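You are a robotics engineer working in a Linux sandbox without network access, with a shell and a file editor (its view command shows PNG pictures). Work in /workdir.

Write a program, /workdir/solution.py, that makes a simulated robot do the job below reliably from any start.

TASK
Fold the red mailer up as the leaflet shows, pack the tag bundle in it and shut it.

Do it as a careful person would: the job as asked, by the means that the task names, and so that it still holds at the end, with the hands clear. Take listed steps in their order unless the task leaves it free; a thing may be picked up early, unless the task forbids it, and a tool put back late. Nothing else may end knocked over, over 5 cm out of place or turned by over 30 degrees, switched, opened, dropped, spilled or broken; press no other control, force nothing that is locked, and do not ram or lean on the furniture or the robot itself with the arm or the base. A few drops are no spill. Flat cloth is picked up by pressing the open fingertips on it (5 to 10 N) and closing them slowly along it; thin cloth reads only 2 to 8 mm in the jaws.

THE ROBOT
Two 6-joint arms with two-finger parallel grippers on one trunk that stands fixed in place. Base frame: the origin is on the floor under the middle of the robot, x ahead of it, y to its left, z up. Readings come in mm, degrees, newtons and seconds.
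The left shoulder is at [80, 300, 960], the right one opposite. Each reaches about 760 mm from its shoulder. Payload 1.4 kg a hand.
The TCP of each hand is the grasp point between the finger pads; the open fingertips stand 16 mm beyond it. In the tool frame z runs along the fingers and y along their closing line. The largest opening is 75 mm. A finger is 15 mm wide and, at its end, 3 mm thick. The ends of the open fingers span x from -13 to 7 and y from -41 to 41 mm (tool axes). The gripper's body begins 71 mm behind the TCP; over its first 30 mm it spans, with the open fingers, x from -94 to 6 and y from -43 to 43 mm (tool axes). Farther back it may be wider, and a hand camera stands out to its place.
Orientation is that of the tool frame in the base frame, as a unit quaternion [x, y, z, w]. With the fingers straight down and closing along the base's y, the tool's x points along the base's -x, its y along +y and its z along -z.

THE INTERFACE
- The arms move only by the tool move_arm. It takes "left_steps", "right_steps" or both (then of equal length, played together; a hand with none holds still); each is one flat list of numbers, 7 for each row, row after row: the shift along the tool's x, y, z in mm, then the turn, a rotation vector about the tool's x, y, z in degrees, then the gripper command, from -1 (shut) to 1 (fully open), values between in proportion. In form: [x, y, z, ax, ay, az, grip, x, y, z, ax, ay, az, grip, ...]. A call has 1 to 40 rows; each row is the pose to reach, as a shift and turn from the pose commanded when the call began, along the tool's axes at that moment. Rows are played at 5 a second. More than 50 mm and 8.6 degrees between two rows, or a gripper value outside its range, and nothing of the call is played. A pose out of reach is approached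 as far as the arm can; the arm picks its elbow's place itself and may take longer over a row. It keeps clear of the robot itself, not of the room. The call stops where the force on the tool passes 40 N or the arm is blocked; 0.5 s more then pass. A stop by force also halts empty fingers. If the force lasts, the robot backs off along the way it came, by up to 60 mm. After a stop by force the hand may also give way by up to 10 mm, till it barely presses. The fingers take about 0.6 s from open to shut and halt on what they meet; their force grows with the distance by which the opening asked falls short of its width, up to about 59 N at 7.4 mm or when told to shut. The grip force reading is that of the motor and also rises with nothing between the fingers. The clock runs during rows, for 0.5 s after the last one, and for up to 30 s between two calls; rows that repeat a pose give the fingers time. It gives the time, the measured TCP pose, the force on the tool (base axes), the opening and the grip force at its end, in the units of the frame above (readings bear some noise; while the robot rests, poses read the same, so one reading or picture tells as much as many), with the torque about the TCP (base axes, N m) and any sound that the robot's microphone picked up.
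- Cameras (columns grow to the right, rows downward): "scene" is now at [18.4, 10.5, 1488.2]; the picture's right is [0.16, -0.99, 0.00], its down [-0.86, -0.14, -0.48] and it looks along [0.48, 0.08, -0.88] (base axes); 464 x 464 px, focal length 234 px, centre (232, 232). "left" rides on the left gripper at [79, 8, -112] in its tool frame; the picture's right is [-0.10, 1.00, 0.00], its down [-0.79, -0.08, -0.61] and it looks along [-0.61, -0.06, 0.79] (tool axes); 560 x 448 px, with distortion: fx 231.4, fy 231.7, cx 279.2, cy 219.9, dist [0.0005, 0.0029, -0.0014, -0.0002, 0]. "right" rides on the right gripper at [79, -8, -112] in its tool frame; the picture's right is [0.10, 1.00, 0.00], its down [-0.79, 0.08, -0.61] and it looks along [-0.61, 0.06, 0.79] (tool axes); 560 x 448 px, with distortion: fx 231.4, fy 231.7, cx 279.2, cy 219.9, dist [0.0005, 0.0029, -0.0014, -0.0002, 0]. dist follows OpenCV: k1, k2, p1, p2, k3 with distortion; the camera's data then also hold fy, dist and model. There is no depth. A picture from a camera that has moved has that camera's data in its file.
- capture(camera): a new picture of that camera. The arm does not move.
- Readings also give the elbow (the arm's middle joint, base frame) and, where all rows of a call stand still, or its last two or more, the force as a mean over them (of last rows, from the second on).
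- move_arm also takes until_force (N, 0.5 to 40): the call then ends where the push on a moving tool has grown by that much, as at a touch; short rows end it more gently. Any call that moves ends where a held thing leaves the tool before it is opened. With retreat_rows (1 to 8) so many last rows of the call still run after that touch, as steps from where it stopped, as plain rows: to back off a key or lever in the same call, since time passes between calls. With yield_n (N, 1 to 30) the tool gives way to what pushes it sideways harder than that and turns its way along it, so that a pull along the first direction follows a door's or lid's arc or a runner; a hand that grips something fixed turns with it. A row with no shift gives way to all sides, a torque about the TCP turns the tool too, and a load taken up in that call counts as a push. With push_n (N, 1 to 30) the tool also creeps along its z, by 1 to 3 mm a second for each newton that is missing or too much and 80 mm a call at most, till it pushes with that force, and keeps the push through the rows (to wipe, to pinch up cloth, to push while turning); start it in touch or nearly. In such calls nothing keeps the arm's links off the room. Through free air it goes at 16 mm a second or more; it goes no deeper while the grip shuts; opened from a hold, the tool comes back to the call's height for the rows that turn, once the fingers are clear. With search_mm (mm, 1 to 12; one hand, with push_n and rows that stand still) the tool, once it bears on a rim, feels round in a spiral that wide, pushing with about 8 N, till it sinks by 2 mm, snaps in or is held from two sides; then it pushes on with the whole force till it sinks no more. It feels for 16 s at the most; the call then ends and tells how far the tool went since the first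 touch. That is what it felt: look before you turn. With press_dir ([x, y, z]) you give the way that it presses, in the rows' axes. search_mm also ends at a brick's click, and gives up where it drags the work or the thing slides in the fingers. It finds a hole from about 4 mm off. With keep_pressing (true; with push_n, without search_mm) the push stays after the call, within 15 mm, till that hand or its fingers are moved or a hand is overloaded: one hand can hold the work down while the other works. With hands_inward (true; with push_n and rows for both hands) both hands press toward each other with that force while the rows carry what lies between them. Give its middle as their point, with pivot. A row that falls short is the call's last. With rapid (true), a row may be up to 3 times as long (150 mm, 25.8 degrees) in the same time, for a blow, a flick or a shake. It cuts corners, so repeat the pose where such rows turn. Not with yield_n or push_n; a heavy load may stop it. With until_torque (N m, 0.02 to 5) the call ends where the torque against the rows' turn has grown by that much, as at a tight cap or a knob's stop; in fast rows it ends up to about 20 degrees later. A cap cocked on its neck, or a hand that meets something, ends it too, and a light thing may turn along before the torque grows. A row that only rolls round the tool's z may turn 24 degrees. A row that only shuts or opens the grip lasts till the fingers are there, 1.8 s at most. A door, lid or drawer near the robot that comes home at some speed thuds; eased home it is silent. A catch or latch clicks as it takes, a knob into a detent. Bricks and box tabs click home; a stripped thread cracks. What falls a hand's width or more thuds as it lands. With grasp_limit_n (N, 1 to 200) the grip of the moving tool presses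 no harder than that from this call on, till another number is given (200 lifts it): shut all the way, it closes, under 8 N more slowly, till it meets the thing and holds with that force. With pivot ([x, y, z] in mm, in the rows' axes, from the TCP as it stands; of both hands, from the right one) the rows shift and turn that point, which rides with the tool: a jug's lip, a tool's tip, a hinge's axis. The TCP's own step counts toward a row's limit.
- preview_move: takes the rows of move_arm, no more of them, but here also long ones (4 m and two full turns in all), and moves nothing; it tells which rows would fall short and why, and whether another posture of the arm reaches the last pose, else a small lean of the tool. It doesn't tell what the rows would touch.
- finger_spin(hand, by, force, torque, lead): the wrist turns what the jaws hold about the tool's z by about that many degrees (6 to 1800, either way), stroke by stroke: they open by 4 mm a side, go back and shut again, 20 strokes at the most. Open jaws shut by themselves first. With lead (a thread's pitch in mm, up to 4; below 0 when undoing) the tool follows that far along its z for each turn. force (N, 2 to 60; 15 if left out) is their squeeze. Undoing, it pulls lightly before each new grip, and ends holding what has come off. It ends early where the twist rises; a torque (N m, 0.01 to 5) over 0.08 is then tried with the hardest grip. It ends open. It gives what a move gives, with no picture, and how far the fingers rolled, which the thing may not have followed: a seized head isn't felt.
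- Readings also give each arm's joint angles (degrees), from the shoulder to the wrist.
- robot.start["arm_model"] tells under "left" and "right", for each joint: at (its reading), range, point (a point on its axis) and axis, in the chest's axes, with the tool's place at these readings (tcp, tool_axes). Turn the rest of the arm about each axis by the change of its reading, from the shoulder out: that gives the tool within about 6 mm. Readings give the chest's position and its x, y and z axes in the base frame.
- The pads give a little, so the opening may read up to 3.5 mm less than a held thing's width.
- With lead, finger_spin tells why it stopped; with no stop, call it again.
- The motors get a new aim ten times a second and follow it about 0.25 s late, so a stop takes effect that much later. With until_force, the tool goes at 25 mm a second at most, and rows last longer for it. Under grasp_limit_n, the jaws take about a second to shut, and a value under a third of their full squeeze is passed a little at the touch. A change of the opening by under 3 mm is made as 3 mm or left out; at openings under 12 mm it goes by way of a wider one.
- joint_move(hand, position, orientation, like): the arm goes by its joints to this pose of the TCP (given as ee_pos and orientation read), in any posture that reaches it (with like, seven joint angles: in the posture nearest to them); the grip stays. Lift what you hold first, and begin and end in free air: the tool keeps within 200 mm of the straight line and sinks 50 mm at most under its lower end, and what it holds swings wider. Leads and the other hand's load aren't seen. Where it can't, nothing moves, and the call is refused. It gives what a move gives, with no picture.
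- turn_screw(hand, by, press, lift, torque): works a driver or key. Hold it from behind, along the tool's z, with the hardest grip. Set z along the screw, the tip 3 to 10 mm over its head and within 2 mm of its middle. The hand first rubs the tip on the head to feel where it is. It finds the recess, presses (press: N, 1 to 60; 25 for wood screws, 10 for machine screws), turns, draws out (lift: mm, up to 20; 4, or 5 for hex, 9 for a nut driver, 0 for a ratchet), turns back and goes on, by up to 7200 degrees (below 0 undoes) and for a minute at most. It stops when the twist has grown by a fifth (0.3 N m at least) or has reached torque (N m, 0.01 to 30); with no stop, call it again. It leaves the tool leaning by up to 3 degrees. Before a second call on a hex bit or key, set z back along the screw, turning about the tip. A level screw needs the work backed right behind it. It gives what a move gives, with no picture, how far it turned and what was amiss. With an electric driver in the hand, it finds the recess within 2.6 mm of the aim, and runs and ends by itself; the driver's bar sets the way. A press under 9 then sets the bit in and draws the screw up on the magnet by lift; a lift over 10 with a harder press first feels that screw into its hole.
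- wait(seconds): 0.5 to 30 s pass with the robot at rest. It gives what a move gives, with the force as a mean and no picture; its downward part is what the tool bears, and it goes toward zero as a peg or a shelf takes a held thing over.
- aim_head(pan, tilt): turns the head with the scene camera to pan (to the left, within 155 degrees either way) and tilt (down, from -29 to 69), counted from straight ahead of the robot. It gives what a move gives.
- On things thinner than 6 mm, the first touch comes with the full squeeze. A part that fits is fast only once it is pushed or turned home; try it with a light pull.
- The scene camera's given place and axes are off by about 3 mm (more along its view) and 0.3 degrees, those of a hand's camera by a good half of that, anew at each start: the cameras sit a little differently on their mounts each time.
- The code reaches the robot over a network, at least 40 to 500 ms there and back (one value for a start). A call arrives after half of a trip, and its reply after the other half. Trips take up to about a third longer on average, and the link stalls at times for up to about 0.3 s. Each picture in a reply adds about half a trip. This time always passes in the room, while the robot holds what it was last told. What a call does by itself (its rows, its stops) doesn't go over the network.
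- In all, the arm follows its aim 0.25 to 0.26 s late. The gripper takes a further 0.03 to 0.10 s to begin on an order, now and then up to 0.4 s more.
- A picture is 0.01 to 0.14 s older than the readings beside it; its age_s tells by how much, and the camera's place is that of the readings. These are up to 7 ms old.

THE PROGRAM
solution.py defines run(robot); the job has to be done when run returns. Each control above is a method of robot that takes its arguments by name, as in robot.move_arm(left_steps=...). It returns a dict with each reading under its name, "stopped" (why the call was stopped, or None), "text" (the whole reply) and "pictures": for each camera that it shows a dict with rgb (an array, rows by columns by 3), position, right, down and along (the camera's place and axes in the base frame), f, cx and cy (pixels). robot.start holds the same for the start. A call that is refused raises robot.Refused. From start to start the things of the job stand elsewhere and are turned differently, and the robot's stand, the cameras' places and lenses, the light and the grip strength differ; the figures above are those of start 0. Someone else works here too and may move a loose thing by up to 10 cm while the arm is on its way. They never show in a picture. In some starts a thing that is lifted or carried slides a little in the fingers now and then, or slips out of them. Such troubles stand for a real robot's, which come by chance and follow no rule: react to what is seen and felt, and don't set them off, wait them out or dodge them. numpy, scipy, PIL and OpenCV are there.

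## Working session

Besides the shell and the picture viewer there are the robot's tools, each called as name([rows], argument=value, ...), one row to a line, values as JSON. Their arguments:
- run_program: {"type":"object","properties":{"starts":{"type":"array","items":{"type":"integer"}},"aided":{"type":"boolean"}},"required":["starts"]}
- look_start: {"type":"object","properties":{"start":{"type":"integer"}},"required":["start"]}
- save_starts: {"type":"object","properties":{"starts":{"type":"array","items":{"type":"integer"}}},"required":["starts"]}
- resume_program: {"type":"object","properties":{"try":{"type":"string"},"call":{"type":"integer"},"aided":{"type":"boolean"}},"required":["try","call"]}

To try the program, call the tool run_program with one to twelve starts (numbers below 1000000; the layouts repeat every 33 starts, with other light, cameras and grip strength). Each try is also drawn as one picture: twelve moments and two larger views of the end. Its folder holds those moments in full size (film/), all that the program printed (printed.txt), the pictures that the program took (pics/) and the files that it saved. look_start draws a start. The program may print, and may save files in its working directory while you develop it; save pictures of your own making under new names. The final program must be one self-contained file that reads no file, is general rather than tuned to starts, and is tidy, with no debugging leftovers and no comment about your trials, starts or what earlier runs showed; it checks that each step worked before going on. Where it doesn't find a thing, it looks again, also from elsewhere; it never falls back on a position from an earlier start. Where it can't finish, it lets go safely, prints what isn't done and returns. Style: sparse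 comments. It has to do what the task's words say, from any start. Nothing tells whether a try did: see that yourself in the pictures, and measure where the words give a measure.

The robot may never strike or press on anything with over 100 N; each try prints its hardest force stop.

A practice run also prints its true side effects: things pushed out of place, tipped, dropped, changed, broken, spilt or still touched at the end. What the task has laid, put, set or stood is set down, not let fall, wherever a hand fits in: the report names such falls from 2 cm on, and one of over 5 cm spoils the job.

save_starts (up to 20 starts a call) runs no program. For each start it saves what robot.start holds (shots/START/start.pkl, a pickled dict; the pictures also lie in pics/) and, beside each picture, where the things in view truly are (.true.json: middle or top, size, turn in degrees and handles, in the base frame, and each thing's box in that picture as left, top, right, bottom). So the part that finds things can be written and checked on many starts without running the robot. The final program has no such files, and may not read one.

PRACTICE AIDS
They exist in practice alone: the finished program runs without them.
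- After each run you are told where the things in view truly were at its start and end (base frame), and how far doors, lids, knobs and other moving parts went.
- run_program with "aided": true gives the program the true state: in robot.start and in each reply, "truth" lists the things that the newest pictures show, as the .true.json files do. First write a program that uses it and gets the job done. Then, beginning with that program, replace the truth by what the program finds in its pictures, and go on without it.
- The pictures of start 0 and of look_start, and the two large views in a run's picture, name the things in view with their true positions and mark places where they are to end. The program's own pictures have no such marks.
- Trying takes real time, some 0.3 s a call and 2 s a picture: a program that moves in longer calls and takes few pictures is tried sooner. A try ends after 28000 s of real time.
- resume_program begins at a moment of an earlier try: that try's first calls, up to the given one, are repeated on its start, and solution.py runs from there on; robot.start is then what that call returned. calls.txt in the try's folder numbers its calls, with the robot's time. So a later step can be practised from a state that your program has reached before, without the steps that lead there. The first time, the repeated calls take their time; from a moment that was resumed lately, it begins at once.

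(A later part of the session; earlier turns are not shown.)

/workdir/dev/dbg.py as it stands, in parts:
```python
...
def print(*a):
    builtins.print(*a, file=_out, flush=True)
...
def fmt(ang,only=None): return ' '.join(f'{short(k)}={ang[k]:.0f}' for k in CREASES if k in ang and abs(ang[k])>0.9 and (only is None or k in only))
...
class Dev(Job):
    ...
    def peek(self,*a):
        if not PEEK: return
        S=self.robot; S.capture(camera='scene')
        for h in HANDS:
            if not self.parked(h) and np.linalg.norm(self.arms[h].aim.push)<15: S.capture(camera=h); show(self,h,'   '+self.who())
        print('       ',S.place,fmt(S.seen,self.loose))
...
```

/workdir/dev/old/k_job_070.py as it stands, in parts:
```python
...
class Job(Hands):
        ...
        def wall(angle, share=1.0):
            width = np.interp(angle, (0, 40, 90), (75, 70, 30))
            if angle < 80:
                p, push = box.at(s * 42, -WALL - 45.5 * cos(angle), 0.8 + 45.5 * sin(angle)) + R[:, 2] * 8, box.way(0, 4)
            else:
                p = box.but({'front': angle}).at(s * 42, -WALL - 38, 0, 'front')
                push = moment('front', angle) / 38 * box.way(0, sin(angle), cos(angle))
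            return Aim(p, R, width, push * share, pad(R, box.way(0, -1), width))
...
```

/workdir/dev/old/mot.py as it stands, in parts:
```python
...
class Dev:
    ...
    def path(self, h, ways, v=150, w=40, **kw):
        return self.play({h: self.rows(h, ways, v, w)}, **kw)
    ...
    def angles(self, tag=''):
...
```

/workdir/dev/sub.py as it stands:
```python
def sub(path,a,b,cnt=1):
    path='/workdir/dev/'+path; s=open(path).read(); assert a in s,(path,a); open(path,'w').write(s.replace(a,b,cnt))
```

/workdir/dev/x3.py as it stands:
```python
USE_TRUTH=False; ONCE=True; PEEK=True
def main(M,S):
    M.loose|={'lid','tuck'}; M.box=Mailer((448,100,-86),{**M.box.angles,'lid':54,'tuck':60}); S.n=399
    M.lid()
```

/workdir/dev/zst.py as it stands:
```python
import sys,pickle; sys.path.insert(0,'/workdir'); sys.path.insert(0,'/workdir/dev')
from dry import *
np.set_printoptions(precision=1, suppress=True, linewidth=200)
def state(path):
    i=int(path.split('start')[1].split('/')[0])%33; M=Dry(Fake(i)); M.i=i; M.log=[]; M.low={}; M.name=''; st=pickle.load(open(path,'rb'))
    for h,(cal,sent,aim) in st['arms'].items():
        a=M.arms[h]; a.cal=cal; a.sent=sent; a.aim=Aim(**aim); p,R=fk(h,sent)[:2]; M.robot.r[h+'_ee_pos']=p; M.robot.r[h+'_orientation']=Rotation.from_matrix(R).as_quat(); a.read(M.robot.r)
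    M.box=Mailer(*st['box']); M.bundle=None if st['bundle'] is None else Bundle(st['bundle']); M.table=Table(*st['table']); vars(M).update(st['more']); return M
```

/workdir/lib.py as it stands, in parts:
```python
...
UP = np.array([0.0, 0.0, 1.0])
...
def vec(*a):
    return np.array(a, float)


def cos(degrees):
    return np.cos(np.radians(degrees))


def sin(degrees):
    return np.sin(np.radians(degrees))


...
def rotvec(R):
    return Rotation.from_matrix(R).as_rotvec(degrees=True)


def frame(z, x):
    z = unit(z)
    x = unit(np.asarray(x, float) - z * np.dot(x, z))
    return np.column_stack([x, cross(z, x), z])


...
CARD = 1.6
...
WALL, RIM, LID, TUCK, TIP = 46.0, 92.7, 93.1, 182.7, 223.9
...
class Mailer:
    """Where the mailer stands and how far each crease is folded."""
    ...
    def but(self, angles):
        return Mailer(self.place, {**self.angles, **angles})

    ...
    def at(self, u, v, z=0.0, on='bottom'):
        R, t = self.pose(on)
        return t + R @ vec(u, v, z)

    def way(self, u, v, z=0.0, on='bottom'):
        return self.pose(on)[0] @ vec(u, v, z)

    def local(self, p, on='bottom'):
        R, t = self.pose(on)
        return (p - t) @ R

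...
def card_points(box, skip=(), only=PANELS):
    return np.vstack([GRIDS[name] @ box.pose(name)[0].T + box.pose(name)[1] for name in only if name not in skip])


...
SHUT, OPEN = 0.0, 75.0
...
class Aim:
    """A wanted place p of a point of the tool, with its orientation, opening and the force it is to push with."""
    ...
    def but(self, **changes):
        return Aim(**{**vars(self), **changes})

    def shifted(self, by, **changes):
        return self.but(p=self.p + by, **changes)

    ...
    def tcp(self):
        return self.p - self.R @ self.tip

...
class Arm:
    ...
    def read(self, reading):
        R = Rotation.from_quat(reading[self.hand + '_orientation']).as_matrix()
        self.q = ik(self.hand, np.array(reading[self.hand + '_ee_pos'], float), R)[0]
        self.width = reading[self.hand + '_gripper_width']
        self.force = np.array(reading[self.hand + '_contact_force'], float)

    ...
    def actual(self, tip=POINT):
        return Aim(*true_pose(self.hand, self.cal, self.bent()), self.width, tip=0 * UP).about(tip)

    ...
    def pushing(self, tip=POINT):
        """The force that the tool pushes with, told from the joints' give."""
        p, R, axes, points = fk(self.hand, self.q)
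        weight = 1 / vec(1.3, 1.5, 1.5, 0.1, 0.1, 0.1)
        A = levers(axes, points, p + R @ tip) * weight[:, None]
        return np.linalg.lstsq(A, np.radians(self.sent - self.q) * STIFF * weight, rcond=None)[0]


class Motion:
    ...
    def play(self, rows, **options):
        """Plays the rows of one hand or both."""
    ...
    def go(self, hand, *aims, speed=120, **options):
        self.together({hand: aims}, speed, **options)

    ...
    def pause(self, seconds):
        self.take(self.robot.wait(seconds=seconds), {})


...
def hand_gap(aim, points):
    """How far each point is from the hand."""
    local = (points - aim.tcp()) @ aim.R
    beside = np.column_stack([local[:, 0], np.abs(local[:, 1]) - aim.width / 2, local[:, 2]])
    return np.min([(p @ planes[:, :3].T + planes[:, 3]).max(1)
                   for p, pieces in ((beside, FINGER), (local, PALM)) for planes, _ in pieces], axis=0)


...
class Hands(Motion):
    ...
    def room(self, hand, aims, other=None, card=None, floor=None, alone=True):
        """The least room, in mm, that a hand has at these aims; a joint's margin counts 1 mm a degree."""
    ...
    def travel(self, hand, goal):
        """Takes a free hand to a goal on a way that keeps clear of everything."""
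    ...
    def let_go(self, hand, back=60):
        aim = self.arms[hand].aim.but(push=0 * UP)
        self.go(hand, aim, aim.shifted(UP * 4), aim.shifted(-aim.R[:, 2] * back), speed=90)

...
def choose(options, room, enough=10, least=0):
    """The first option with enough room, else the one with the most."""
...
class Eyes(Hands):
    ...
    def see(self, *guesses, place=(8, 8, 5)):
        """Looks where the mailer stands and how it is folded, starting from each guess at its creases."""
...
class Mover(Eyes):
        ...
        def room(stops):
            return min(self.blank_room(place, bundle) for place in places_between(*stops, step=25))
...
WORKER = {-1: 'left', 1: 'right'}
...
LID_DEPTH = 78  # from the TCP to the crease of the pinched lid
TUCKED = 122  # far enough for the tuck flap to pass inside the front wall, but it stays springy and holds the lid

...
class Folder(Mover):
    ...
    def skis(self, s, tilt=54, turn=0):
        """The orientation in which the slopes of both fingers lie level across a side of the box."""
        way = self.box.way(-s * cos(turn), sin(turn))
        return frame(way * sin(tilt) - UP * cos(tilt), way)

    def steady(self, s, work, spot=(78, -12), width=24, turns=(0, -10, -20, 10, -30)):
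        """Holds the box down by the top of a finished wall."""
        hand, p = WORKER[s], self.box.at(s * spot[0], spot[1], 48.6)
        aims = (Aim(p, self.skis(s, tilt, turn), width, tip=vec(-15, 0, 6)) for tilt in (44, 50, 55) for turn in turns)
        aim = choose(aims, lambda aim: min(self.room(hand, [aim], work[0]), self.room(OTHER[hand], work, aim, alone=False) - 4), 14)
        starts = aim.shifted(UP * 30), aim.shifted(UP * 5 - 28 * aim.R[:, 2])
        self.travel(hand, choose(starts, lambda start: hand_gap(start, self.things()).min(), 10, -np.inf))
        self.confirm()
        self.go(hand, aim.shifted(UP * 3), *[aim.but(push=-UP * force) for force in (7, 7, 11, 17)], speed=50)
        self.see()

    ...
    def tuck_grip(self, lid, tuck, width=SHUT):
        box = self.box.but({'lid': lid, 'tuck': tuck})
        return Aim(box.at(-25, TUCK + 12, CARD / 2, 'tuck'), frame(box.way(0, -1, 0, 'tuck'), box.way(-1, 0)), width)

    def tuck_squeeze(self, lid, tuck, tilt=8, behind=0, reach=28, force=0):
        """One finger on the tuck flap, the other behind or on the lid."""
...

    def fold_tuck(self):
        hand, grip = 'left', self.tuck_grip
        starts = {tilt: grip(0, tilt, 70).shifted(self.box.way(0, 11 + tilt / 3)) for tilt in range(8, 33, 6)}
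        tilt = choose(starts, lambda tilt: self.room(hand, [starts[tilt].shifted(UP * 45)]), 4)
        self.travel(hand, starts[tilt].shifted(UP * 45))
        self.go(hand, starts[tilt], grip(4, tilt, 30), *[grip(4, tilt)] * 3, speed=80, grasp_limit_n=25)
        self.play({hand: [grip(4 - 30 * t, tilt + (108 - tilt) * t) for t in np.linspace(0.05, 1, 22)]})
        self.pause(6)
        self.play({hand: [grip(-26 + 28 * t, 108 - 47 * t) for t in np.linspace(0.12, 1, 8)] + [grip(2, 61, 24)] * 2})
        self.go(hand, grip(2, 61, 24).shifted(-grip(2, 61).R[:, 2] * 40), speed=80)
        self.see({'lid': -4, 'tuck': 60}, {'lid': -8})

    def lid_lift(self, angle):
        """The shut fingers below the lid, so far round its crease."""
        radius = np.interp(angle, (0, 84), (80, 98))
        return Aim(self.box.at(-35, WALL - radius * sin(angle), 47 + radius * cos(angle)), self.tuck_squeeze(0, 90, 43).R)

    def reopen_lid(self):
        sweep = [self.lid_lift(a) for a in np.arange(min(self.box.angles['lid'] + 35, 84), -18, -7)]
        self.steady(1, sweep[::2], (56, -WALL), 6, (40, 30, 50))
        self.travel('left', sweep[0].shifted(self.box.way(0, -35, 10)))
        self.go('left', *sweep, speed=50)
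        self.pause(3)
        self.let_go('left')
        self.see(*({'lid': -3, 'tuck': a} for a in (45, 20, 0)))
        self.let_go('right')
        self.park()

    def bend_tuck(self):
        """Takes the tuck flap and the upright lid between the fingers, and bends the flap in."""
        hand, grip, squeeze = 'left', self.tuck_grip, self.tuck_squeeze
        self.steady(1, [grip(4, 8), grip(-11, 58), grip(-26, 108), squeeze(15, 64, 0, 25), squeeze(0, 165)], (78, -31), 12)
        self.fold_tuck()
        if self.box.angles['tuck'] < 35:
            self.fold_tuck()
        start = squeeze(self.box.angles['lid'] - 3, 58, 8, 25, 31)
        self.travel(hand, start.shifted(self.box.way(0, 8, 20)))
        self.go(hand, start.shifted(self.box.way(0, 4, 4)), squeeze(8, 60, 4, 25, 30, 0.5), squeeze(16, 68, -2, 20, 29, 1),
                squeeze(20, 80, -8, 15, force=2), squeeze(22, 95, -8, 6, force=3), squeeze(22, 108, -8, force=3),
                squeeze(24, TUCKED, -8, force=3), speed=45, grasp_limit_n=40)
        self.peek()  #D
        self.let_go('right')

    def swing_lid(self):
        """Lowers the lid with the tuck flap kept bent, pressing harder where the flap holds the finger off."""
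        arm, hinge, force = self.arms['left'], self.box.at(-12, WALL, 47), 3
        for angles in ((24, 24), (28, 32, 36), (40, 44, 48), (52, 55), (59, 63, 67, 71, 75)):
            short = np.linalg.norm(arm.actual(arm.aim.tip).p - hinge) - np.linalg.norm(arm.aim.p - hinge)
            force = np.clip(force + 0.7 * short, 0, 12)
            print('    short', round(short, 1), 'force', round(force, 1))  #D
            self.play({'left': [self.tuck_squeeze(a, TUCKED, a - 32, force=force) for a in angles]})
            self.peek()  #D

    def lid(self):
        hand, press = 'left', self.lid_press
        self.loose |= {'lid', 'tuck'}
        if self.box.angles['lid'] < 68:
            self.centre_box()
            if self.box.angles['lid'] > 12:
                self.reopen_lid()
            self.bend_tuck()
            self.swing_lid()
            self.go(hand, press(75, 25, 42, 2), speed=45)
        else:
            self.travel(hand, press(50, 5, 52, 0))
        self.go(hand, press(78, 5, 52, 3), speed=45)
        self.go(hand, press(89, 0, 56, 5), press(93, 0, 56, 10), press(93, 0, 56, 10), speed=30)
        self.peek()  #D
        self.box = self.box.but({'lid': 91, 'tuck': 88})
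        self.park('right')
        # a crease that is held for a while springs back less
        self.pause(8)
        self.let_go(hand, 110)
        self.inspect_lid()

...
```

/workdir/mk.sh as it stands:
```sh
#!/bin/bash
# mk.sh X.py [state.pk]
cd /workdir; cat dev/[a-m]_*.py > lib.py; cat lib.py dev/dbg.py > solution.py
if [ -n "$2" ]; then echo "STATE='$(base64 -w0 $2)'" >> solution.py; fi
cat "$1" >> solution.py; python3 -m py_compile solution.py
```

```bash
cd /workdir; cat > /tmp/t.py <<'E'
import sys; sys.path.insert(0,'/workdir/dev'); import os; os.chdir('/workdir/dev')
from zst import *
M=state('../runs/106_start5/state10.pk')
ang={**M.box.angles,'lid':54,'tuck':42}
for place in ((410,76,-88),(448,100,-86),(490,79,-92)):
  M.box=Mailer(place,ang); box=M.box
  for u,az,roll in ((-35,0,0),(-45,25,0),(-45,25,90),(-45,40,90),(-45,40,0)):
    def lift(a):
        r=np.interp(a,(0,84),(80,98)); way=box.way(sin(az),cos(az))
        R=frame(way*sin(45)-UP*cos(45),box.way(-cos(az),sin(az)) if roll==0 else way)
        return Aim(box.at(u,WALL-r*sin(a),47+r*cos(a)),R)
    sweep=[lift(a) for a in np.arange(84,-18,-14)]
    own=M.room('left',sweep+[sweep[0].shifted(box.way(0,-35,10))]); out=[]
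    for turn in (30,40,50):
        aim=Aim(box.at(56,-46,48.6),M.skis(1,50,turn),6,tip=vec(-15,0,6))
        up=card_points(box,only=['lid','tuck',('wing',1)])
        out.append((round(M.room('right',[aim],sweep[0])),round(M.room('left',sweep,aim,alone=False)),round(hand_gap(aim,up).min())))
    print(place,u,az,roll,round(own),out)
E
python3 /tmp/t.py
```

```text
(410, 76, -88) -35 0 0 35 [(-44, -7, 6), (-54, -10, 6), (-60, -14, 5)]
(410, 76, -88) -45 25 0 16 [(-44, 17, 6), (-54, 16, 6), (-60, 14, 5)]
(410, 76, -88) -45 25 90 -62 [(-44, 51, 6), (-54, 54, 6), (-60, 52, 5)]
(410, 76, -88) -45 40 90 -56 [(-44, 53, 6), (-54, 56, 6), (-60, 57, 5)]
(410, 76, -88) -45 40 0 10 [(-44, 27, 6), (-54, 26, 6), (-60, 25, 5)]
(448, 100, -86) -35 0 0 36 [(-41, -7, 6), (-51, -10, 6), (-64, -14, 5)]
(448, 100, -86) -45 25 0 19 [(-41, 17, 6), (-51, 16, 6), (-64, 14, 5)]
(448, 100, -86) -45 25 90 -62 [(-41, 51, 6), (-51, 54, 6), (-64, 52, 5)]
(448, 100, -86) -45 40 90 -51 [(-41, 53, 6), (-51, 56, 6), (-64, 57, 5)]
(448, 100, -86) -45 40 0 14 [(-41, 27, 6), (-51, 26, 6), (-64, 25, 5)]
(490, 79, -92) -35 0 0 41 [(-43, -7, 6), (-53, -10, 6), (-62, -14, 5)]
(490, 79, -92) -45 25 0 25 [(-43, 17, 6), (-53, 16, 6), (-62, 14, 5)]
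(490, 79, -92) -45 25 90 -61 [(-43, 51, 6), (-53, 54, 6), (-62, 52, 5)]
(490, 79, -92) -45 40 90 -43 [(-43, 53, 6), (-53, 56, 6), (-62, 57, 5)]
(490, 79, -92) -45 40 0 11 [(-43, 27, 6), (-53, 26, 6), (-62, 25, 5)]
```

```bash
cd /workdir; python3 - <<'E'
import sys; sys.path.insert(0,'dev')
from sub import sub
sub('k_job.py','''    def steady(self, s, work, spot=(78, -12), width=24, turns=(0, -10, -20, 10, -30)):
        """Holds the box down by the top of a finished wall."""
        hand, p = WORKER[s], self.box.at(s * spot[0], spot[1], 48.6)
        aims = (Aim(p, self.skis(s, tilt, turn), width, tip=vec(-15, 0, 6)) for tilt in (44, 50, 55) for turn in turns)
''','''    def steady(self, s, work, spot=(78, -12), width=24):
        """Holds the box down by a finished side wall."""
        hand, p = WORKER[s], self.box.at(s * spot[0], spot[1], 48.6)
        aims = (Aim(p, self.skis(s, tilt, turn), width, tip=vec(-15, 0, 6)) for tilt in (44, 50, 55) for turn in (0, -10, -20, 10, -30))
''')
sub('k_job.py',"(56, -WALL), 6, (40, 30, 50))","(82, -42), SHUT)")
sub('k_job.py',"self.box.at(-35, WALL - radius","self.box.at(-42, WALL - radius")
E
cat > /tmp/t.py <<'E'
import sys; sys.path.insert(0,'/workdir/dev'); import os; os.chdir('/workdir/dev')
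from zst import *
M=state('../runs/106_start5/state10.pk')
ang={**M.box.angles,'lid':54,'tuck':42}
for place in ((410,76,-88),(448,100,-86),(490,79,-92)):
    M.box=Mailer(place,ang); box=M.box
    sweep=[M.lid_lift(a) for a in np.arange(84,-18,-14)]
    own=M.room('left',sweep+[sweep[0].shifted(box.way(0,-35,10))]); out=[]
    for tilt,turn in ((44,0),(44,-10),(50,0),(50,-10),(50,-20)):
        aim=Aim(box.at(82,-42,48.6),M.skis(1,tilt,turn),0,tip=vec(-15,0,6))
        up=card_points(box,only=['lid','tuck',('wing',1)])
        out.append((round(M.room('right',[aim],sweep[0])),round(M.room('left',sweep,aim,alone=False)),round(hand_gap(aim,up).min())))
    print(place,round(own),out)
E
./mk.sh dev/x3.py runs/106_start5/state10.pk; python3 /tmp/t.py
```

```text
(410, 76, -88) 18 [(-1, 36, 3), (13, 32, 4), (-2, 47, 3), (13, 43, 4), (29, 39, 5)]
(448, 100, -86) 21 [(1, 36, 3), (15, 32, 4), (0, 47, 3), (15, 43, 4), (31, 39, 5)]
(490, 79, -92) 29 [(-2, 36, 3), (12, 32, 4), (-4, 47, 3), (12, 43, 4), (27, 39, 5)]
```

resume_program(try="106_start5", call=399, aided=true)

```text
start 5: the program ran to its end; ended at 868 s after 72 calls; force stops 0; side effects: none; picture: runs/111_start5/film.png
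truly, at the start (base frame, mm): red mailer middle [536.0, 289.0, 741.0], turned 25.0 degrees; tag bundle middle [541.0, 38.0, 751.0], turned 135.0 degrees; red mailer inside top [534.0, 292.0, 742.0], turned 25.0 degrees; red mailer left lid wing middle [396.0, 377.0, 741.0], turned to 0.0 degrees (shut 90.0, open 0.0); red mailer left back ear middle [419.0, 309.0, 741.0], turned to 0.0 degrees (shut 90.0, open 0.0); red mailer left inner wall middle [395.0, 223.0, 741.0], turned to -0.0 degrees (shut 90.0, open 0.0); red mailer left wall top middle [418.0, 234.0, 741.0], turned to -0.0 degrees (shut 90.0, open 0.0); red mailer left outer wall middle [441.0, 245.0, 741.0], turned to -0.0 degrees (shut 90.0, open 0.0); red mailer lid middle [478.0, 414.0, 741.0], turned to -0.0 degrees (shut 90.0, open 0.0); red mailer tuck flap middle [450.0, 473.0, 741.0], turned to -0.0 degrees (shut 90.0, open 0.0); red mailer back wall middle [506.0, 352.0, 741.0], turned to -0.0 degrees (shut 90.0, open 0.0); red mailer left front ear middle [476.0, 186.0, 741.0], turned to -0.0 degrees (shut 90.0, open 0.0); red mailer right lid wing middle [558.0, 453.0, 741.0], turned to 0.0 degrees (shut 90.0, open 0.0); red mailer front wall middle [565.0, 226.0, 741.0], turned to 0.0 degrees (shut 90.0, open 0.0); red mailer right back ear middle [596.0, 391.0, 741.0], turned to 0.0 degrees (shut 90.0, open 0.0); red mailer right outer wall middle [631.0, 333.0, 741.0], turned to -0.0 degrees (shut 90.0, open 0.0)
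truly, at the end (base frame, mm): red mailer middle [461.0, 100.0, 741.0], turned -90.0 degrees; tag bundle middle [458.0, 97.0, 753.0], turned 90.0 degrees; red mailer left lid wing middle [458.0, 172.0, 801.0], turned to 91.1 degrees (shut 90.0, open 0.0); red mailer left wall top middle [460.0, 178.0, 788.0], turned to 92.0 degrees (shut 90.0, open 0.0)
truly, parts that move: red mailer left lid wing turns from 90 (shut) to 0 (open) degrees: 0 at the start, 0 to 91.1 on the way, 91.1 at the end; red mailer left back ear turns from 90 (shut) to 0 (open) degrees: 0 at the start, 0 to 89.4 on the way, 89.4 at the end; red mailer left inner wall turns from 90 (shut) to 0 (open) degrees: -0 at the start, -0 to 87.1 on the way, 87.1 at the end; red mailer left wall top turns from 90 (shut) to 0 (open) degrees: -0 at the start, -0 to 92.1 on the way, 92 at the end; red mailer left outer wall turns from 90 (shut) to 0 (open) degrees: -0 at the start, -0 to 89.4 on the way, 89.4 at the end; red mailer lid turns from 90 (shut) to 0 (open) degrees: -0 at the start, -17.5 to 87.5 on the way, 53.9 at the end; red mailer tuck flap turns from 90 (shut) to 0 (open) degrees: -0 at the start, -0 to 114.4 on the way, 47 at the end; red mailer back wall turns from 90 (shut) to 0 (open) degrees: -0 at the start, -0 to 91.7 on the way, 91.1 at the end
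```

```bash
cd /workdir; ./o | grep -v ' r at'
```

```text
runs/111_start5
 402 steady sr [447.  99. -86.] e[-0.3 -0.7  0. ] 0.95/451 lid=54 tuck=41
 405 steady sr [448.  99. -86.] e[ 0.7 -0.1  0. ] 0.97/396 lid=54 tuck=41
 412 reopen_lid slr [446.  98. -86.] e[-0.8 -1.5 -0. ] 0.92/564 lid=-3 tuck=45
 418 steady sr [447. 100. -87.] e[-0.1  0.3 -0.4] 0.88/485 lid=-4 tuck=45
 421 steady sr [447.  99. -86.] e[ 0.3 -0.5 -0.1] 0.96/435 lid=-2 tuck=45
 430 fold_tuck slr [446.  98. -87.] e[-0.7 -1.1 -0.3] 0.95/468 lid=-5 tuck=48
434    bend_tuck l at[-15.2  -9.7 109.9] err[-3.2 -2.9  2.9] push[ 0.8  1.9 -6.3] F[ 0.1  2.1 -4.5] w29.6
        [446. 102. -86.] lid=30 tuck=114
    short -0.5 force 2.6
438    swing_lid l at[-12.   -3.7 108.9] err[-0.   3.   1.9] push[ 0.1  0.6 -5.1] F[-0.3  1.3 -3.8] w29.6
        [456. 100. -89.] lid=30 tuck=107
    short -0.5 force 2.3
442    swing_lid l at[-11.4 -15.   94.2] err[ 0.6  2.9 -0.5] push[-0.1  1.1  0.2] F[-3.2 -4.4 -1.3] w29.6
        [458.  99. -89.] lid=44 tuck=106
    short -2.6 force 0.4
446    swing_lid l at[-11.5 -24.1  80.4] err[0.5 2.1 0. ] push[-0.1 -0.4  1.4] F[-2.  -3.4 -0.4] w29.6
        [458.  99. -89.] lid=53 tuck=102
    short -1.9 force 0.0
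450    swing_lid l at[-11.7 -28.3  70.3] err[ 0.3  1.3 -1.1] push[ 0.1 -1.7  4.7] F[-0.9 -3.9  1.1] w29.6
        [458.  99. -89.] lid=60 tuck=99
    short -1.6 force 0.0
454    swing_lid l at[-10.6 -33.8  45.2] err[ 1.4 -0.7  1.1] push[ 0.3  5.4 -5.9] F[-0.2 -0.6 -1.9] w29.6
        [462.  99. -90.] lid=76 tuck=85
460    lid l at[-13.6 -15.7  50.2] err[-1.6  1.9  4.9] push[  0.8   0.5 -19. ] F[ -0.4   0.4 -16.4] w55.9
        [461.  99. -90.] lid=87 tuck=37
 466 inspect_lid sl [462.  97. -90.] e[ 0.3 -0.1 -0.1] 0.98/475 lid=54 tuck=47
 470 inspect_lid sr [463.  96. -90.] e[ 0.6 -0.2 -0.3] 0.93/528 lid=54 tuck=60/47
== end call 471 t=868 cpu=4
```

```bash
cd /workdir; cat > dev/x3.py <<'E'
USE_TRUTH=False; ONCE=True; PEEK=True
def pk(M,tag):
    S=M.robot; S.capture(camera='scene'); S.capture(camera='right'); S.capture(camera='left'); arm=M.arms['left']; a=arm.actual(arm.aim.tip)
    b=M.box.but({k:S.seen[k] for k in ('lid','tuck') if k in S.seen})
    print(tag,S.n,fmt(S.seen,('lid','tuck')),S.place,'on tuck',b.local(a.p,'tuck')-(0,TUCK,0),'err',(a.p-arm.aim.p)@b.R,'rot',rotvec(a.R@arm.aim.R.T)@b.R,'push',arm.pushing(a.tip)@b.R,'w',arm.width,round(arm.aim.width))
def main(M,S):
    self=M; M.loose|={'lid','tuck'}
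    hand, grip, squeeze = 'left', self.tuck_grip, self.tuck_squeeze
    self.steady(1, [grip(4, 8), grip(-11, 58), grip(-26, 108), squeeze(15, 64, 0, 25), squeeze(0, 165)], (78, -31), 12)
    starts = {tilt: grip(0, tilt, 70).shifted(self.box.way(0, 11 + tilt / 3)) for tilt in range(8, 33, 6)}
    tilt = choose(starts, lambda tilt: self.room(hand, [starts[tilt].shifted(UP * 45)]), 4)
    self.travel(hand, starts[tilt].shifted(UP * 45))
    self.go(hand, starts[tilt], grip(4, tilt, 30), *[grip(4, tilt)] * 3, speed=80, grasp_limit_n=25); pk(M,'gripped')
    rows=[grip(4 - 30 * t, tilt + (108 - tilt) * t) for t in np.linspace(0.05, 1, 22)]
    self.play({hand: rows[:11]}); pk(M,'half')
    self.play({hand: rows[11:]}); pk(M,'full')
    self.pause(6)
    self.play({hand: [grip(-26 + 28 * t, 108 - 47 * t) for t in np.linspace(0.12, 1, 8)]}); pk(M,'back')
    self.play({hand:[grip(2, 61, 24)] * 2})
    self.go(hand, grip(2, 61, 24).shifted(-grip(2, 61).R[:, 2] * 40), speed=80)
    self.see({'lid': -4, 'tuck': 60}, {'lid': -8})
    start = squeeze(self.box.angles['lid'] - 3, 58, 8, 25, 31)
    self.travel(hand, start.shifted(self.box.way(0, 8, 20))); pk(M,'over')
    for aim in (start.shifted(self.box.way(0, 4, 4)), squeeze(8, 60, 4, 25, 30, 0.5), squeeze(16, 68, -2, 20, 29, 1),
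                squeeze(20, 80, -8, 15, force=2), squeeze(22, 95, -8, 6, force=3), squeeze(22, 108, -8, force=3),
                squeeze(24, TUCKED, -8, force=3)):
        self.go(hand,aim,speed=45, grasp_limit_n=40); pk(M,'sq')
E
./mk.sh dev/x3.py runs/106_start5/state10.pk
```

```text
(no output)
```

resume_program(try="106_start5", call=369, aided=true)

```text
start 5: the program ran to its end; ended at 725 s after 61 calls; force stops 0; side effects: tag mailer lid is still touched; tag mailer flap is still touched; tag mailer right roll is still touched; picture: runs/112_start5/film.png
truly, at the start (base frame, mm): red mailer middle [536.0, 289.0, 741.0], turned 25.0 degrees; tag bundle middle [541.0, 38.0, 751.0], turned 135.0 degrees; red mailer inside top [534.0, 292.0, 742.0], turned 25.0 degrees; red mailer left lid wing middle [396.0, 377.0, 741.0], turned to 0.0 degrees (shut 90.0, open 0.0); red mailer left back ear middle [419.0, 309.0, 741.0], turned to 0.0 degrees (shut 90.0, open 0.0); red mailer left inner wall middle [395.0, 223.0, 741.0], turned to -0.0 degrees (shut 90.0, open 0.0); red mailer left wall top middle [418.0, 234.0, 741.0], turned to -0.0 degrees (shut 90.0, open 0.0); red mailer left outer wall middle [441.0, 245.0, 741.0], turned to -0.0 degrees (shut 90.0, open 0.0); red mailer lid middle [478.0, 414.0, 741.0], turned to -0.0 degrees (shut 90.0, open 0.0); red mailer tuck flap middle [450.0, 473.0, 741.0], turned to -0.0 degrees (shut 90.0, open 0.0); red mailer back wall middle [506.0, 352.0, 741.0], turned to -0.0 degrees (shut 90.0, open 0.0); red mailer left front ear middle [476.0, 186.0, 741.0], turned to -0.0 degrees (shut 90.0, open 0.0); red mailer right lid wing middle [558.0, 453.0, 741.0], turned to 0.0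 degrees (shut 90.0, open 0.0); red mailer front wall middle [565.0, 226.0, 741.0], turned to 0.0 degrees (shut 90.0, open 0.0); red mailer right back ear middle [596.0, 391.0, 741.0], turned to 0.0 degrees (shut 90.0, open 0.0); red mailer right outer wall middle [631.0, 333.0, 741.0], turned to -0.0 degrees (shut 90.0, open 0.0)
truly, at the end (base frame, mm): red mailer middle [429.0, 102.0, 741.0], turned -88.0 degrees; tag bundle middle [430.0, 99.0, 753.0], turned 92.0 degrees; red mailer inside top [433.0, 103.0, 742.0], turned -88.0 degrees; red mailer tuck flap middle [432.0, 102.0, 856.0], turned to 125.4 degrees (shut 90.0, open 0.0); red mailer right wall top middle [432.0, 25.0, 788.0], turned to 93.0 degrees (shut 90.0, open 0.0); red mailer lid middle [459.0, 104.0, 830.0], turned to 19.1 degrees (shut 90.0, open 0.0); red mailer right front ear middle [406.0, 23.0, 763.0], turned to 90.1 degrees (shut 90.0, open 0.0); red mailer right lid wing middle [446.0, 30.0, 826.0], turned to 89.2 degrees (shut 90.0, open 0.0); red mailer right inner wall middle [432.0, 27.0, 765.0], turned to 86.1 degrees (shut 90.0, open 0.0); red mailer right outer wall middle [432.0, 22.0, 765.0], turned to 90.5 degrees (shut 90.0, open 0.0); red mailer left lid wing middle [440.0, 175.0, 826.0], turned to 91.1 degrees (shut 90.0, open 0.0); red mailer front wall middle [383.0, 101.0, 764.0], turned to 89.5 degrees (shut 90.0, open 0.0); red mailer left wall top middle [426.0, 181.0, 788.0], turned to 92.1 degrees (shut 90.0, open 0.0); red mailer back wall middle [475.0, 104.0, 765.0], turned to 90.7 degrees (shut 90.0, open 0.0); red mailer left inner wall middle [426.0, 178.0, 765.0], turned to 87.0 degrees (shut 90.0, open 0.0); red mailer left outer wall middle [426.0,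 183.0, 765.0], turned to 89.4 degrees (shut 90.0, open 0.0)
truly, parts that move: red mailer left lid wing turns from 90 (shut) to 0 (open) degrees: 0 at the start, 0 to 91.2 on the way, 91.1 at the end; red mailer left back ear turns from 90 (shut) to 0 (open) degrees: 0 at the start, 0 to 89.4 on the way, 89.4 at the end; red mailer left inner wall turns from 90 (shut) to 0 (open) degrees: -0 at the start, -0 to 87 on the way, 87 at the end; red mailer left wall top turns from 90 (shut) to 0 (open) degrees: -0 at the start, -0 to 92.1 on the way, 92.1 at the end; red mailer left outer wall turns from 90 (shut) to 0 (open) degrees: -0 at the start, -0 to 89.4 on the way, 89.4 at the end; red mailer lid turns from 90 (shut) to 0 (open) degrees: -0 at the start, -24 to 19.1 on the way, 19.1 at the end; red mailer tuck flap turns from 90 (shut) to 0 (open) degrees: -0 at the start, -0 to 125.4 on the way, 125.4 at the end; red mailer back wall turns from 90 (shut) to 0 (open) degrees: -0 at the start, -0 to 90.7 on the way, 90.7 at the end
```

```bash
cd /workdir; ./o | grep -v ' r at'
```

```text
runs/112_start5
 372 steady sr [431.  99. -88.] e[-0.4 -0.2 -0.1] 0.98/446 lid=-9 tuck=1
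 375 steady sr [430.  99. -88.] e[ 0.1 -0.3  0. ] 0.98/437 lid=-9 tuck=2
gripped 380 lid=3 tuck=8 [429. 102. -88.] on tuck [-26.7  12.5   1.4] err [-1.7  1.   0.5] rot [-0.1 -0.2 -0.3] push [-0.2  0.   0.3] w 1.5 0
half 384 lid=-11 tuck=58 [429. 102. -88.] on tuck [-24.8  11.6   0.3] err [ 0.2 -0.1  0.3] rot [-0.5  0.4 -0.2] push [ 0.2  1.7 -0.1] w 1.5 0
full 388 lid=-24 tuck=107 [429. 102. -88.] on tuck [-24.6   8.9   2.6] err [ 0.4 -0.  -1.1] rot [-0.2  0.2  0.1] push [0.1 0.4 0.2] w 1.5 0
back 393 lid=1 tuck=62 [429. 102. -88.] on tuck [-26.2  13.5   1.8] err [-1.2 -0.2 -0.1] rot [0.1 0.5 0.3] push [ 0.6  0.1 -0.2] w 1.5 0
 398 main slr [430.  99. -88.] e[-0.5 -1.  -0.2] 0.87/491 lid=-4 tuck=60
over 402 lid=-6 tuck=62 [429. 102. -88.] on tuck [-13.   35.5 -26. ] err [-1.  -0.1  2.2] rot [ 0.4 -0.2  0.4] push [ 0.1 -0.4 -4.7] w 52.4 53
sq 406 lid=-6 tuck=62 [429. 102. -88.] on tuck [-12.9  26.7  -8. ] err [-0.9  1.1 -1.6] rot [-0.2  0.1  0.2] push [0.  0.2 3. ] w 52.4 53
sq 410 lid=3 tuck=73 [429. 102. -88.] on tuck [-12.7  32.4  -0.2] err [-0.7  3.8 -2.4] rot [ 0.7  0.3 -0.1] push [ 0.2 -0.5  3.5] w 52.4 51
sq 414 lid=10 tuck=77 [429. 102. -88.] on tuck [-13.6  32.5   0.2] err [-1.6  5.2  0.4] rot [ 1.4  0.6 -0.2] push [ 1.1 -1.  -2. ] w 49.4 49
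sq 418 lid=15 tuck=89 [429. 102. -88.] on tuck [-13.6  31.4   0.5] err [-1.6  4.9 -0.7] rot [1.6 0.7 0.3] push [ 0.9 -1.  -3. ] w 46.4 47
sq 422 lid=17 tuck=105 [429. 102. -88.] on tuck [-12.5  31.8   0.4] err [-0.5  5.6 -1.5] rot [ 0.8  0.2 -0. ] push [0.4 1.9 0.3] w 39.5 39
sq 426 lid=18 tuck=116 [429. 102. -88.] on tuck [-11.8  30.7  -0.5] err [ 0.2  4.8 -1.3] rot [ 1.   0.1 -0.1] push [ 0.1  1.1 -0.9] w 31.5 32
sq 430 lid=19 tuck=125 [429. 102. -88.] on tuck [-12.9  30.6  -0.9] err [-0.9  4.3  1.7] rot [1.  0.3 0.2] push [ 0.8  0.7 -5.1] w 28.9 29
== end call 430 t=724 cpu=2
```

```bash
cd /workdir; python3 - <<'E'
import sys; sys.path.insert(0,'dev')
from sub import sub
s=open('dev/k_job.py').read()
a=s.index('    def swing_lid('); b=s.index('    def lid(self):')
s=s[:a]+s[b:]
s=s.replace("""            self.swing_lid()
""","""            self.play({hand: [self.tuck_squeeze(a, TUCKED, a - 32) for a in range(27, 76, 4)]})
            self.peek()  #D
""").replace('TUCKED = 122','TUCKED = 119').replace("squeeze(24, TUCKED, -8, force=3), speed","squeeze(24, TUCKED, -8), speed")
s=s.replace("""        starts = {tilt: grip(0, tilt, 70).shifted(self.box.way(0, 11 + tilt / 3)) for tilt in range(8, 33, 6)}
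        tilt = choose(starts, lambda tilt: self.room(hand, [starts[tilt].shifted(UP * 45)]), 4)
""","""        least = np.clip(self.box.angles['tuck'] - 12, 8, 45)
        starts = {tilt: grip(0, tilt, 70).shifted(self.box.way(0, 11 + tilt / 3)) for tilt in least + np.arange(0, 25, 6)}
        tilt = choose(starts, lambda tilt: self.room(hand, [starts[tilt].shifted(UP * 45)]), 4)
""")
open('dev/k_job.py','w').write(s)
E
cat > /tmp/t.py <<'E'
import sys; sys.path.insert(0,'/workdir/dev'); import os; os.chdir('/workdir/dev')
from zst import *
M=state('../runs/106_start5/state10.pk')
for lid,tuck,tilts in ((-8,0,(8,14,20,26,32)),(-3,25,(13,25,37)),(-3,45,(33,45,57)),(-3,62,(45,57,69))):
    M.box=Mailer((448,100,-86),{**M.box.angles,'lid':lid,'tuck':tuck}); box=M.box; pts=card_points(box,only=['lid','tuck',('wing',1),('wing',-1)])
    for tilt in tilts:
        st=M.tuck_grip(0,tilt,70).shifted(box.way(0,11+tilt/3))
        al=M.tuck_grip(lid,tilt,70)
        tip=(box.at(-25,TIP,0.8,'tuck')-st.tcp())@st.R
        print(lid,tuck,tilt,[round(hand_gap(st.shifted(UP*h),pts).min()) for h in (45,30,15,0)],tip.round(),'along',[round(hand_gap(al.shifted(-al.R[:,2]*h),pts).min()) for h in (50,30,15,0)])
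E
./mk.sh dev/x3.py runs/106_start5/state10.pk; python3 /tmp/t.py
```

```text
-8 0 8 [31, 29, 27, 25] [ -0.  10. -11.] along [29, 29, 29, 29]
-8 0 14 [33, 29, 27, 23] [  0.  12. -10.] along [25, 25, 25, 25]
-8 0 20 [31, 28, 25, 21] [ 0. 14. -9.] along [23, 21, 21, 21]
-8 0 26 [28, 26, 23, 19] [-0. 16. -9.] along [25, 17, 17, 17]
-8 0 32 [25, 23, 20, 17] [ 0. 18. -8.] along [27, 13, 13, 13]
-3 25 13 [13, 11, 15, 18] [ -0. -17. -15.] along [26, 26, 26, 26]
-3 25 25 [6, 10, 16, 17] [  0. -11. -19.] along [35, 35, 35, 31]
-3 25 37 [3, 8, 12, 13] [  0.  -4. -23.] along [26, 26, 26, 26]
-3 45 33 [8, -2, 6, 14] [  0. -21. -22.] along [26, 26, 26, 26]
-3 45 45 [4, 0, 9, 11] [  0. -13. -28.] along [35, 35, 34, 27]
-3 45 57 [-2, -1, 4, 2] [  0.  -3. -33.] along [26, 26, 26, 24]
-3 62 45 [16, 3, -1, 10] [  0. -25. -27.] along [23, 23, 23, 23]
-3 62 57 [10, -5, 4, 2] [  0. -15. -34.] along [31, 31, 31, 24]
-3 62 69 [-3, -1, 0, 3] [ -0.  -3. -40.] along [30, 30, 30, 20]
```

```bash
cd /workdir; python3 - <<'E'
import sys; sys.path.insert(0,'dev')
from sub import sub
s=open('dev/k_job.py').read()
a=s.index('    def fold_tuck('); b=s.index('    def lid_lift(')
s=s[:a]+'''    def fold_tuck(self):
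        hand, grip, box = 'left', self.tuck_grip, self.box
        tilts, out = np.clip(box.angles['tuck'] - 10, 8, 45) + np.arange(0, 25, 6), box.way(0, 45, 0, 'tuck')

        def wide(tilt):
            return grip(0, tilt, 70).but(p=box.at(-25, TUCK + 12, CARD / 2, 'tuck'))
        tilt = choose(tilts, lambda tilt: self.room(hand, [wide(tilt).shifted(out)]), 4)
        self.travel(hand, wide(tilt).shifted(out))
        self.go(hand, wide(tilt), grip(4, tilt, 30), *[grip(4, tilt)] * 3, speed=80, grasp_limit_n=25)
        self.play({hand: [grip(4 - 30 * t, tilt + (108 - tilt) * t) for t in np.linspace(0.05, 1, 22)]})
        self.pause(6)
        print('    tuck width', self.arms[hand].width)  #D
        self.play({hand: [grip(-26 + 28 * t, 108 - 47 * t) for t in np.linspace(0.12, 1, 8)] + [grip(2, 61, 24)] * 2})
        self.go(hand, grip(2, 61, 24).shifted(-grip(2, 61).R[:, 2] * 40), speed=80)
        self.see({'lid': -4, 'tuck': 60}, {'lid': -8})

'''+s[b:]
open('dev/k_job.py','w').write(s)
E
cat > dev/x3.py <<'E'
USE_TRUTH=False; ONCE=True; PEEK=True
def main(M,S):
    M.loose|={'lid','tuck'}; M.box=Mailer((448,100,-86),{**M.box.angles,'lid':54,'tuck':60}); S.n=399
    M.lid()
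E
./mk.sh dev/x3.py runs/106_start5/state10.pk; grep -n "def bend_tuck" -A32 dev/k_job.py
```

```text
544:    def bend_tuck(self):
545-        """Takes the tuck flap and the upright lid between the fingers, and bends the flap in."""
546-        hand, grip, squeeze = 'left', self.tuck_grip, self.tuck_squeeze
547-        self.steady(1, [grip(4, 8), grip(-11, 58), grip(-26, 108), squeeze(15, 64, 0, 25), squeeze(0, 165)], (78, -31), 12)
548-        self.fold_tuck()
549-        if self.box.angles['tuck'] < 35:
550-            self.fold_tuck()
551-        start = squeeze(self.box.angles['lid'] - 3, 58, 8, 25, 31)
552-        self.travel(hand, start.shifted(self.box.way(0, 8, 20)))
553-        self.go(hand, start.shifted(self.box.way(0, 4, 4)), squeeze(8, 60, 4, 25, 30, 0.5), squeeze(16, 68, -2, 20, 29, 1),
554-                squeeze(20, 80, -8, 15, force=2), squeeze(22, 95, -8, 6, force=3), squeeze(22, 108, -8, force=3),
555-                squeeze(24, TUCKED, -8), speed=45, grasp_limit_n=40)
556-        self.peek()  #D
557-        self.let_go('right')
558-
559-    def lid(self):
560-        hand, press = 'left', self.lid_press
561-        self.loose |= {'lid', 'tuck'}
562-        if self.box.angles['lid'] < 68:
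563-            self.centre_box()
564-            if self.box.angles['lid'] > 12:
565-                self.reopen_lid()
566-            self.bend_tuck()
567-            self.play({hand: [self.tuck_squeeze(a, TUCKED, a - 32) for a in range(27, 76, 4)]})
568-            self.peek()  #D
569-            self.go(hand, press(75, 25, 42, 2), speed=45)
570-        else:
571-            self.travel(hand, press(50, 5, 52, 0))
572-        self.go(hand, press(78, 5, 52, 3), speed=45)
573-        self.go(hand, press(89, 0, 56, 5), press(93, 0, 56, 10), press(93, 0, 56, 10), speed=30)
574-        self.peek()  #D
575-        self.box = self.box.but({'lid': 91, 'tuck': 88})
576-        self.park('right')
```

resume_program(try="106_start5", call=399, aided=true)

```text
start 5: the program ran to its end; ended at 865 s after 56 calls; force stops 0; side effects: none; picture: runs/113_start5/film.png
truly, at the start (base frame, mm): red mailer middle [536.0, 289.0, 741.0], turned 25.0 degrees; tag bundle middle [541.0, 38.0, 751.0], turned 135.0 degrees; red mailer inside top [534.0, 292.0, 742.0], turned 25.0 degrees; red mailer left lid wing middle [396.0, 377.0, 741.0], turned to 0.0 degrees (shut 90.0, open 0.0); red mailer left back ear middle [419.0, 309.0, 741.0], turned to 0.0 degrees (shut 90.0, open 0.0); red mailer left inner wall middle [395.0, 223.0, 741.0], turned to -0.0 degrees (shut 90.0, open 0.0); red mailer left wall top middle [418.0, 234.0, 741.0], turned to -0.0 degrees (shut 90.0, open 0.0); red mailer left outer wall middle [441.0, 245.0, 741.0], turned to -0.0 degrees (shut 90.0, open 0.0); red mailer lid middle [478.0, 414.0, 741.0], turned to -0.0 degrees (shut 90.0, open 0.0); red mailer tuck flap middle [450.0, 473.0, 741.0], turned to -0.0 degrees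 (shut 90.0, open 0.0); red mailer back wall middle [506.0, 352.0, 741.0], turned to -0.0 degrees (shut 90.0, open 0.0); red mailer left front ear middle [476.0, 186.0, 741.0], turned to -0.0 degrees (shut 90.0, open 0.0); red mailer right lid wing middle [558.0, 453.0, 741.0], turned to 0.0 degrees (shut 90.0, open 0.0); red mailer front wall middle [565.0, 226.0, 741.0], turned to 0.0 degrees (shut 90.0, open 0.0); red mailer right back ear middle [596.0, 391.0, 741.0], turned to 0.0 degrees (shut 90.0, open 0.0); red mailer right outer wall middle [631.0, 333.0, 741.0], turned to -0.0 degrees (shut 90.0, open 0.0)
truly, at the end (base frame, mm): red mailer inside top [437.0, 106.0, 742.0], turned -82.0 degrees; red mailer left wall top middle [422.0, 183.0, 788.0], turned to 92.1 degrees (shut 90.0, open 0.0); red mailer left outer wall middle [422.0, 185.0, 765.0], turned to 89.4 degrees (shut 90.0, open 0.0); red mailer left inner wall middle [423.0, 180.0, 765.0], turned to 87.1 degrees (shut 90.0, open 0.0); red mailer left lid wing middle [423.0, 177.0, 769.0], turned to 91.1 degrees (shut 90.0, open 0.0)
truly, parts that move: red mailer left lid wing turns from 90 (shut) to 0 (open) degrees: 0 at the start, 0 to 91.1 on the way, 91.1 at the end; red mailer left back ear turns from 90 (shut) to 0 (open) degrees: 0 at the start, 0 to 89.4 on the way, 89.4 at the end; red mailer left inner wall turns from 90 (shut) to 0 (open) degrees: -0 at the start, -0 to 87.1 on the way, 87.1 at the end; red mailer left wall top turns from 90 (shut) to 0 (open) degrees: -0 at the start, -0 to 92.1 on the way, 92.1 at the end; red mailer left outer wall turns from 90 (shut) to 0 (open) degrees: -0 at the start, -0 to 89.4 on the way, 89.4 at the end; red mailer lid turns from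 90 (shut) to 0 (open) degrees: -0 at the start, -23.8 to 91.5 on the way, 91.5 at the end; red mailer tuck flap turns from 90 (shut) to 0 (open) degrees: -0 at the start, -0 to 110.6 on the way, 87.9 at the end; red mailer back wall turns from 90 (shut) to 0 (open) degrees: -0 at the start, -0 to 91.2 on the way, 91.1 at the end
```

```bash
cd /workdir; ./o | grep -v ' r at'
```

```text
runs/113_start5
 402 steady sr [447.  99. -86.] e[-0.3 -0.7  0. ] 0.95/451 lid=54 tuck=41
 405 steady sr [447.  99. -86.] e[ 0.7 -0.1 -0. ] 0.97/394 lid=53 tuck=41
 412 reopen_lid slr [446.  99. -86.] e[-1.  -1.3 -0.1] 0.90/550 lid=-3 tuck=42
 418 steady sr [447. 100. -87.] e[-0.4 -0.1 -0.3] 0.95/490 lid=-3 tuck=44
 421 steady sr [447.  99. -86.] e[ 0.3 -0.8 -0.1] 0.96/438 lid=-3 tuck=42
    tuck width 1.5
 430 fold_tuck slr [446.  99. -87.] e[-0.7 -1.3 -0.3] 0.90/511 lid=-2 tuck=60
434    bend_tuck l at[-13.  -10.2 110.6] err[-1.  -2.2  2.7] push[ 0.4 -0.  -3.6] F[ 1.1  3.7 -2.7] w29.6
        [446. 103. -86.] lid=26 tuck=111
438    lid l at[-10.2 -31.2  48. ] err[1.8 3.4 4.2] push[ 0.3  3.1 -4.9] F[ 0.6  0.3 -5.1] w29.3
        [456. 100. -87.] lid=74 tuck=106
444    lid l at[-13.2 -17.3  46.3] err[-1.2  0.3  0.9] push[  0.   -0.6 -12.3] F[ -0.7  -1.5 -12.2] w55.9
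        [433. 105. -82.] lid=92 tuck=88
 450 inspect_lid sl [434. 102. -82.] e[ 0.6 -0.6  0.2] 0.95/523 lid=84/92 tuck=96/88
 454 inspect_lid sr [434. 102. -83.] e[ 0.1 -0.2  0.1] 0.92/528 lid=89 tuck=85
== end call 455 t=865 cpu=4
```

```bash
cd /workdir; python3 - <<'E'
import sys; sys.path.insert(0,'dev')
from sub import sub
sub('k_job.py','''                squeeze(20, 80, -8, 15, force=2), squeeze(22, 95, -8, 6, force=3), squeeze(22, 108, -8, force=3),
                squeeze(24, TUCKED, -8), speed=45, grasp_limit_n=40)
        self.peek()  #D
        self.let_go('right')
''','''                squeeze(20, 80, -8, 15, force=2), squeeze(22, 95, -8, 10, force=3), squeeze(22, 106, -8, 8, force=4), speed=45, grasp_limit_n=40)
        # the opening that clamps the flap at the right angle depends on where the finger has landed on it
        crease, arm = self.see({'lid': 22, 'tuck': 104}).at(-12, TUCK, CARD / 2, 'lid'), self.arms[hand]
        reach = np.clip(np.linalg.norm((arm.actual(arm.aim.tip).p - crease) @ self.box.R[:, 1:]), 16, 35)
        print('    reach', round(reach, 1))  #D
        self.go(hand, *[squeeze(24, TUCKED, -8, reach=reach, force=2)] * 4, speed=45)
        self.peek()  #D
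        self.let_go('right')
        return reach
''')
sub('k_job.py','''            self.bend_tuck()
            self.play({hand: [self.tuck_squeeze(a, TUCKED, a - 32) for a in range(27, 76, 4)]})
''','''            reach = self.bend_tuck()
            self.play({hand: [self.tuck_squeeze(a, TUCKED, a - 32, reach=reach) for a in range(27, 76, 4)]})
''')
sub('k_job.py','TUCKED = 119','TUCKED = 122')
sub('k_job.py','squeeze(8, 60, 4, 25, 30, 0.5), squeeze(16, 68, -2, 20, 29, 1)','squeeze(8, 60, 4, 25, 31, 0.5), squeeze(16, 68, -2, 20, 30, 1)')
E
./mk.sh dev/x3.py runs/106_start5/state10.pk
```

```text
(no output)
```

resume_program(try="106_start5", call=399, aided=true)

```text
start 5: the program ran to its end; ended at 867 s after 60 calls; force stops 0; side effects: none; picture: runs/114_start5/film.png
truly, at the start (base frame, mm): red mailer middle [536.0, 289.0, 741.0], turned 25.0 degrees; tag bundle middle [541.0, 38.0, 751.0], turned 135.0 degrees; red mailer inside top [534.0, 292.0, 742.0], turned 25.0 degrees; red mailer left lid wing middle [396.0, 377.0, 741.0], turned to 0.0 degrees (shut 90.0, open 0.0); red mailer left back ear middle [419.0, 309.0, 741.0], turned to 0.0 degrees (shut 90.0, open 0.0); red mailer left inner wall middle [395.0, 223.0, 741.0], turned to -0.0 degrees (shut 90.0, open 0.0); red mailer left wall top middle [418.0, 234.0, 741.0], turned to -0.0 degrees (shut 90.0, open 0.0); red mailer left outer wall middle [441.0, 245.0, 741.0], turned to -0.0 degrees (shut 90.0, open 0.0); red mailer lid middle [478.0, 414.0, 741.0], turned to -0.0 degrees (shut 90.0, open 0.0); red mailer tuck flap middle [450.0, 473.0, 741.0], turned to -0.0 degrees (shut 90.0, open 0.0); red mailer back wall middle [506.0, 352.0, 741.0], turned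 to -0.0 degrees (shut 90.0, open 0.0); red mailer left front ear middle [476.0, 186.0, 741.0], turned to -0.0 degrees (shut 90.0, open 0.0); red mailer right lid wing middle [558.0, 453.0, 741.0], turned to 0.0 degrees (shut 90.0, open 0.0); red mailer front wall middle [565.0, 226.0, 741.0], turned to 0.0 degrees (shut 90.0, open 0.0); red mailer right back ear middle [596.0, 391.0, 741.0], turned to 0.0 degrees (shut 90.0, open 0.0); red mailer right outer wall middle [631.0, 333.0, 741.0], turned to -0.0 degrees (shut 90.0, open 0.0)
truly, at the end (base frame, mm): red mailer inside top [438.0, 102.0, 742.0], turned -84.0 degrees; red mailer left wall top middle [426.0, 180.0, 788.0], turned to 92.1 degrees (shut 90.0, open 0.0); red mailer left outer wall middle [425.0, 183.0, 765.0], turned to 89.4 degrees (shut 90.0, open 0.0); red mailer left inner wall middle [426.0, 178.0, 765.0], turned to 87.1 degrees (shut 90.0, open 0.0); red mailer left lid wing middle [426.0, 174.0, 769.0], turned to 91.1 degrees (shut 90.0, open 0.0)
truly, parts that move: red mailer left lid wing turns from 90 (shut) to 0 (open) degrees: 0 at the start, 0 to 91.1 on the way, 91.1 at the end; red mailer left back ear turns from 90 (shut) to 0 (open) degrees: 0 at the start, 0 to 89.4 on the way, 89.4 at the end; red mailer left inner wall turns from 90 (shut) to 0 (open) degrees: -0 at the start, -0 to 87.1 on the way, 87.1 at the end; red mailer left wall top turns from 90 (shut) to 0 (open) degrees: -0 at the start, -0 to 92.1 on the way, 92.1 at the end; red mailer left outer wall turns from 90 (shut) to 0 (open) degrees: -0 at the start, -0 to 89.4 on the way, 89.4 at the end; red mailer lid turns from 90 (shut) to 0 (open) degrees: -0 at the start, -24.3 to 91.5 on the way, 91.5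 at the end; red mailer tuck flap turns from 90 (shut) to 0 (open) degrees: -0 at the start, -0 to 123.3 on the way, 87.9 at the end; red mailer back wall turns from 90 (shut) to 0 (open) degrees: -0 at the start, -0 to 91.4 on the way, 91.1 at the end
```

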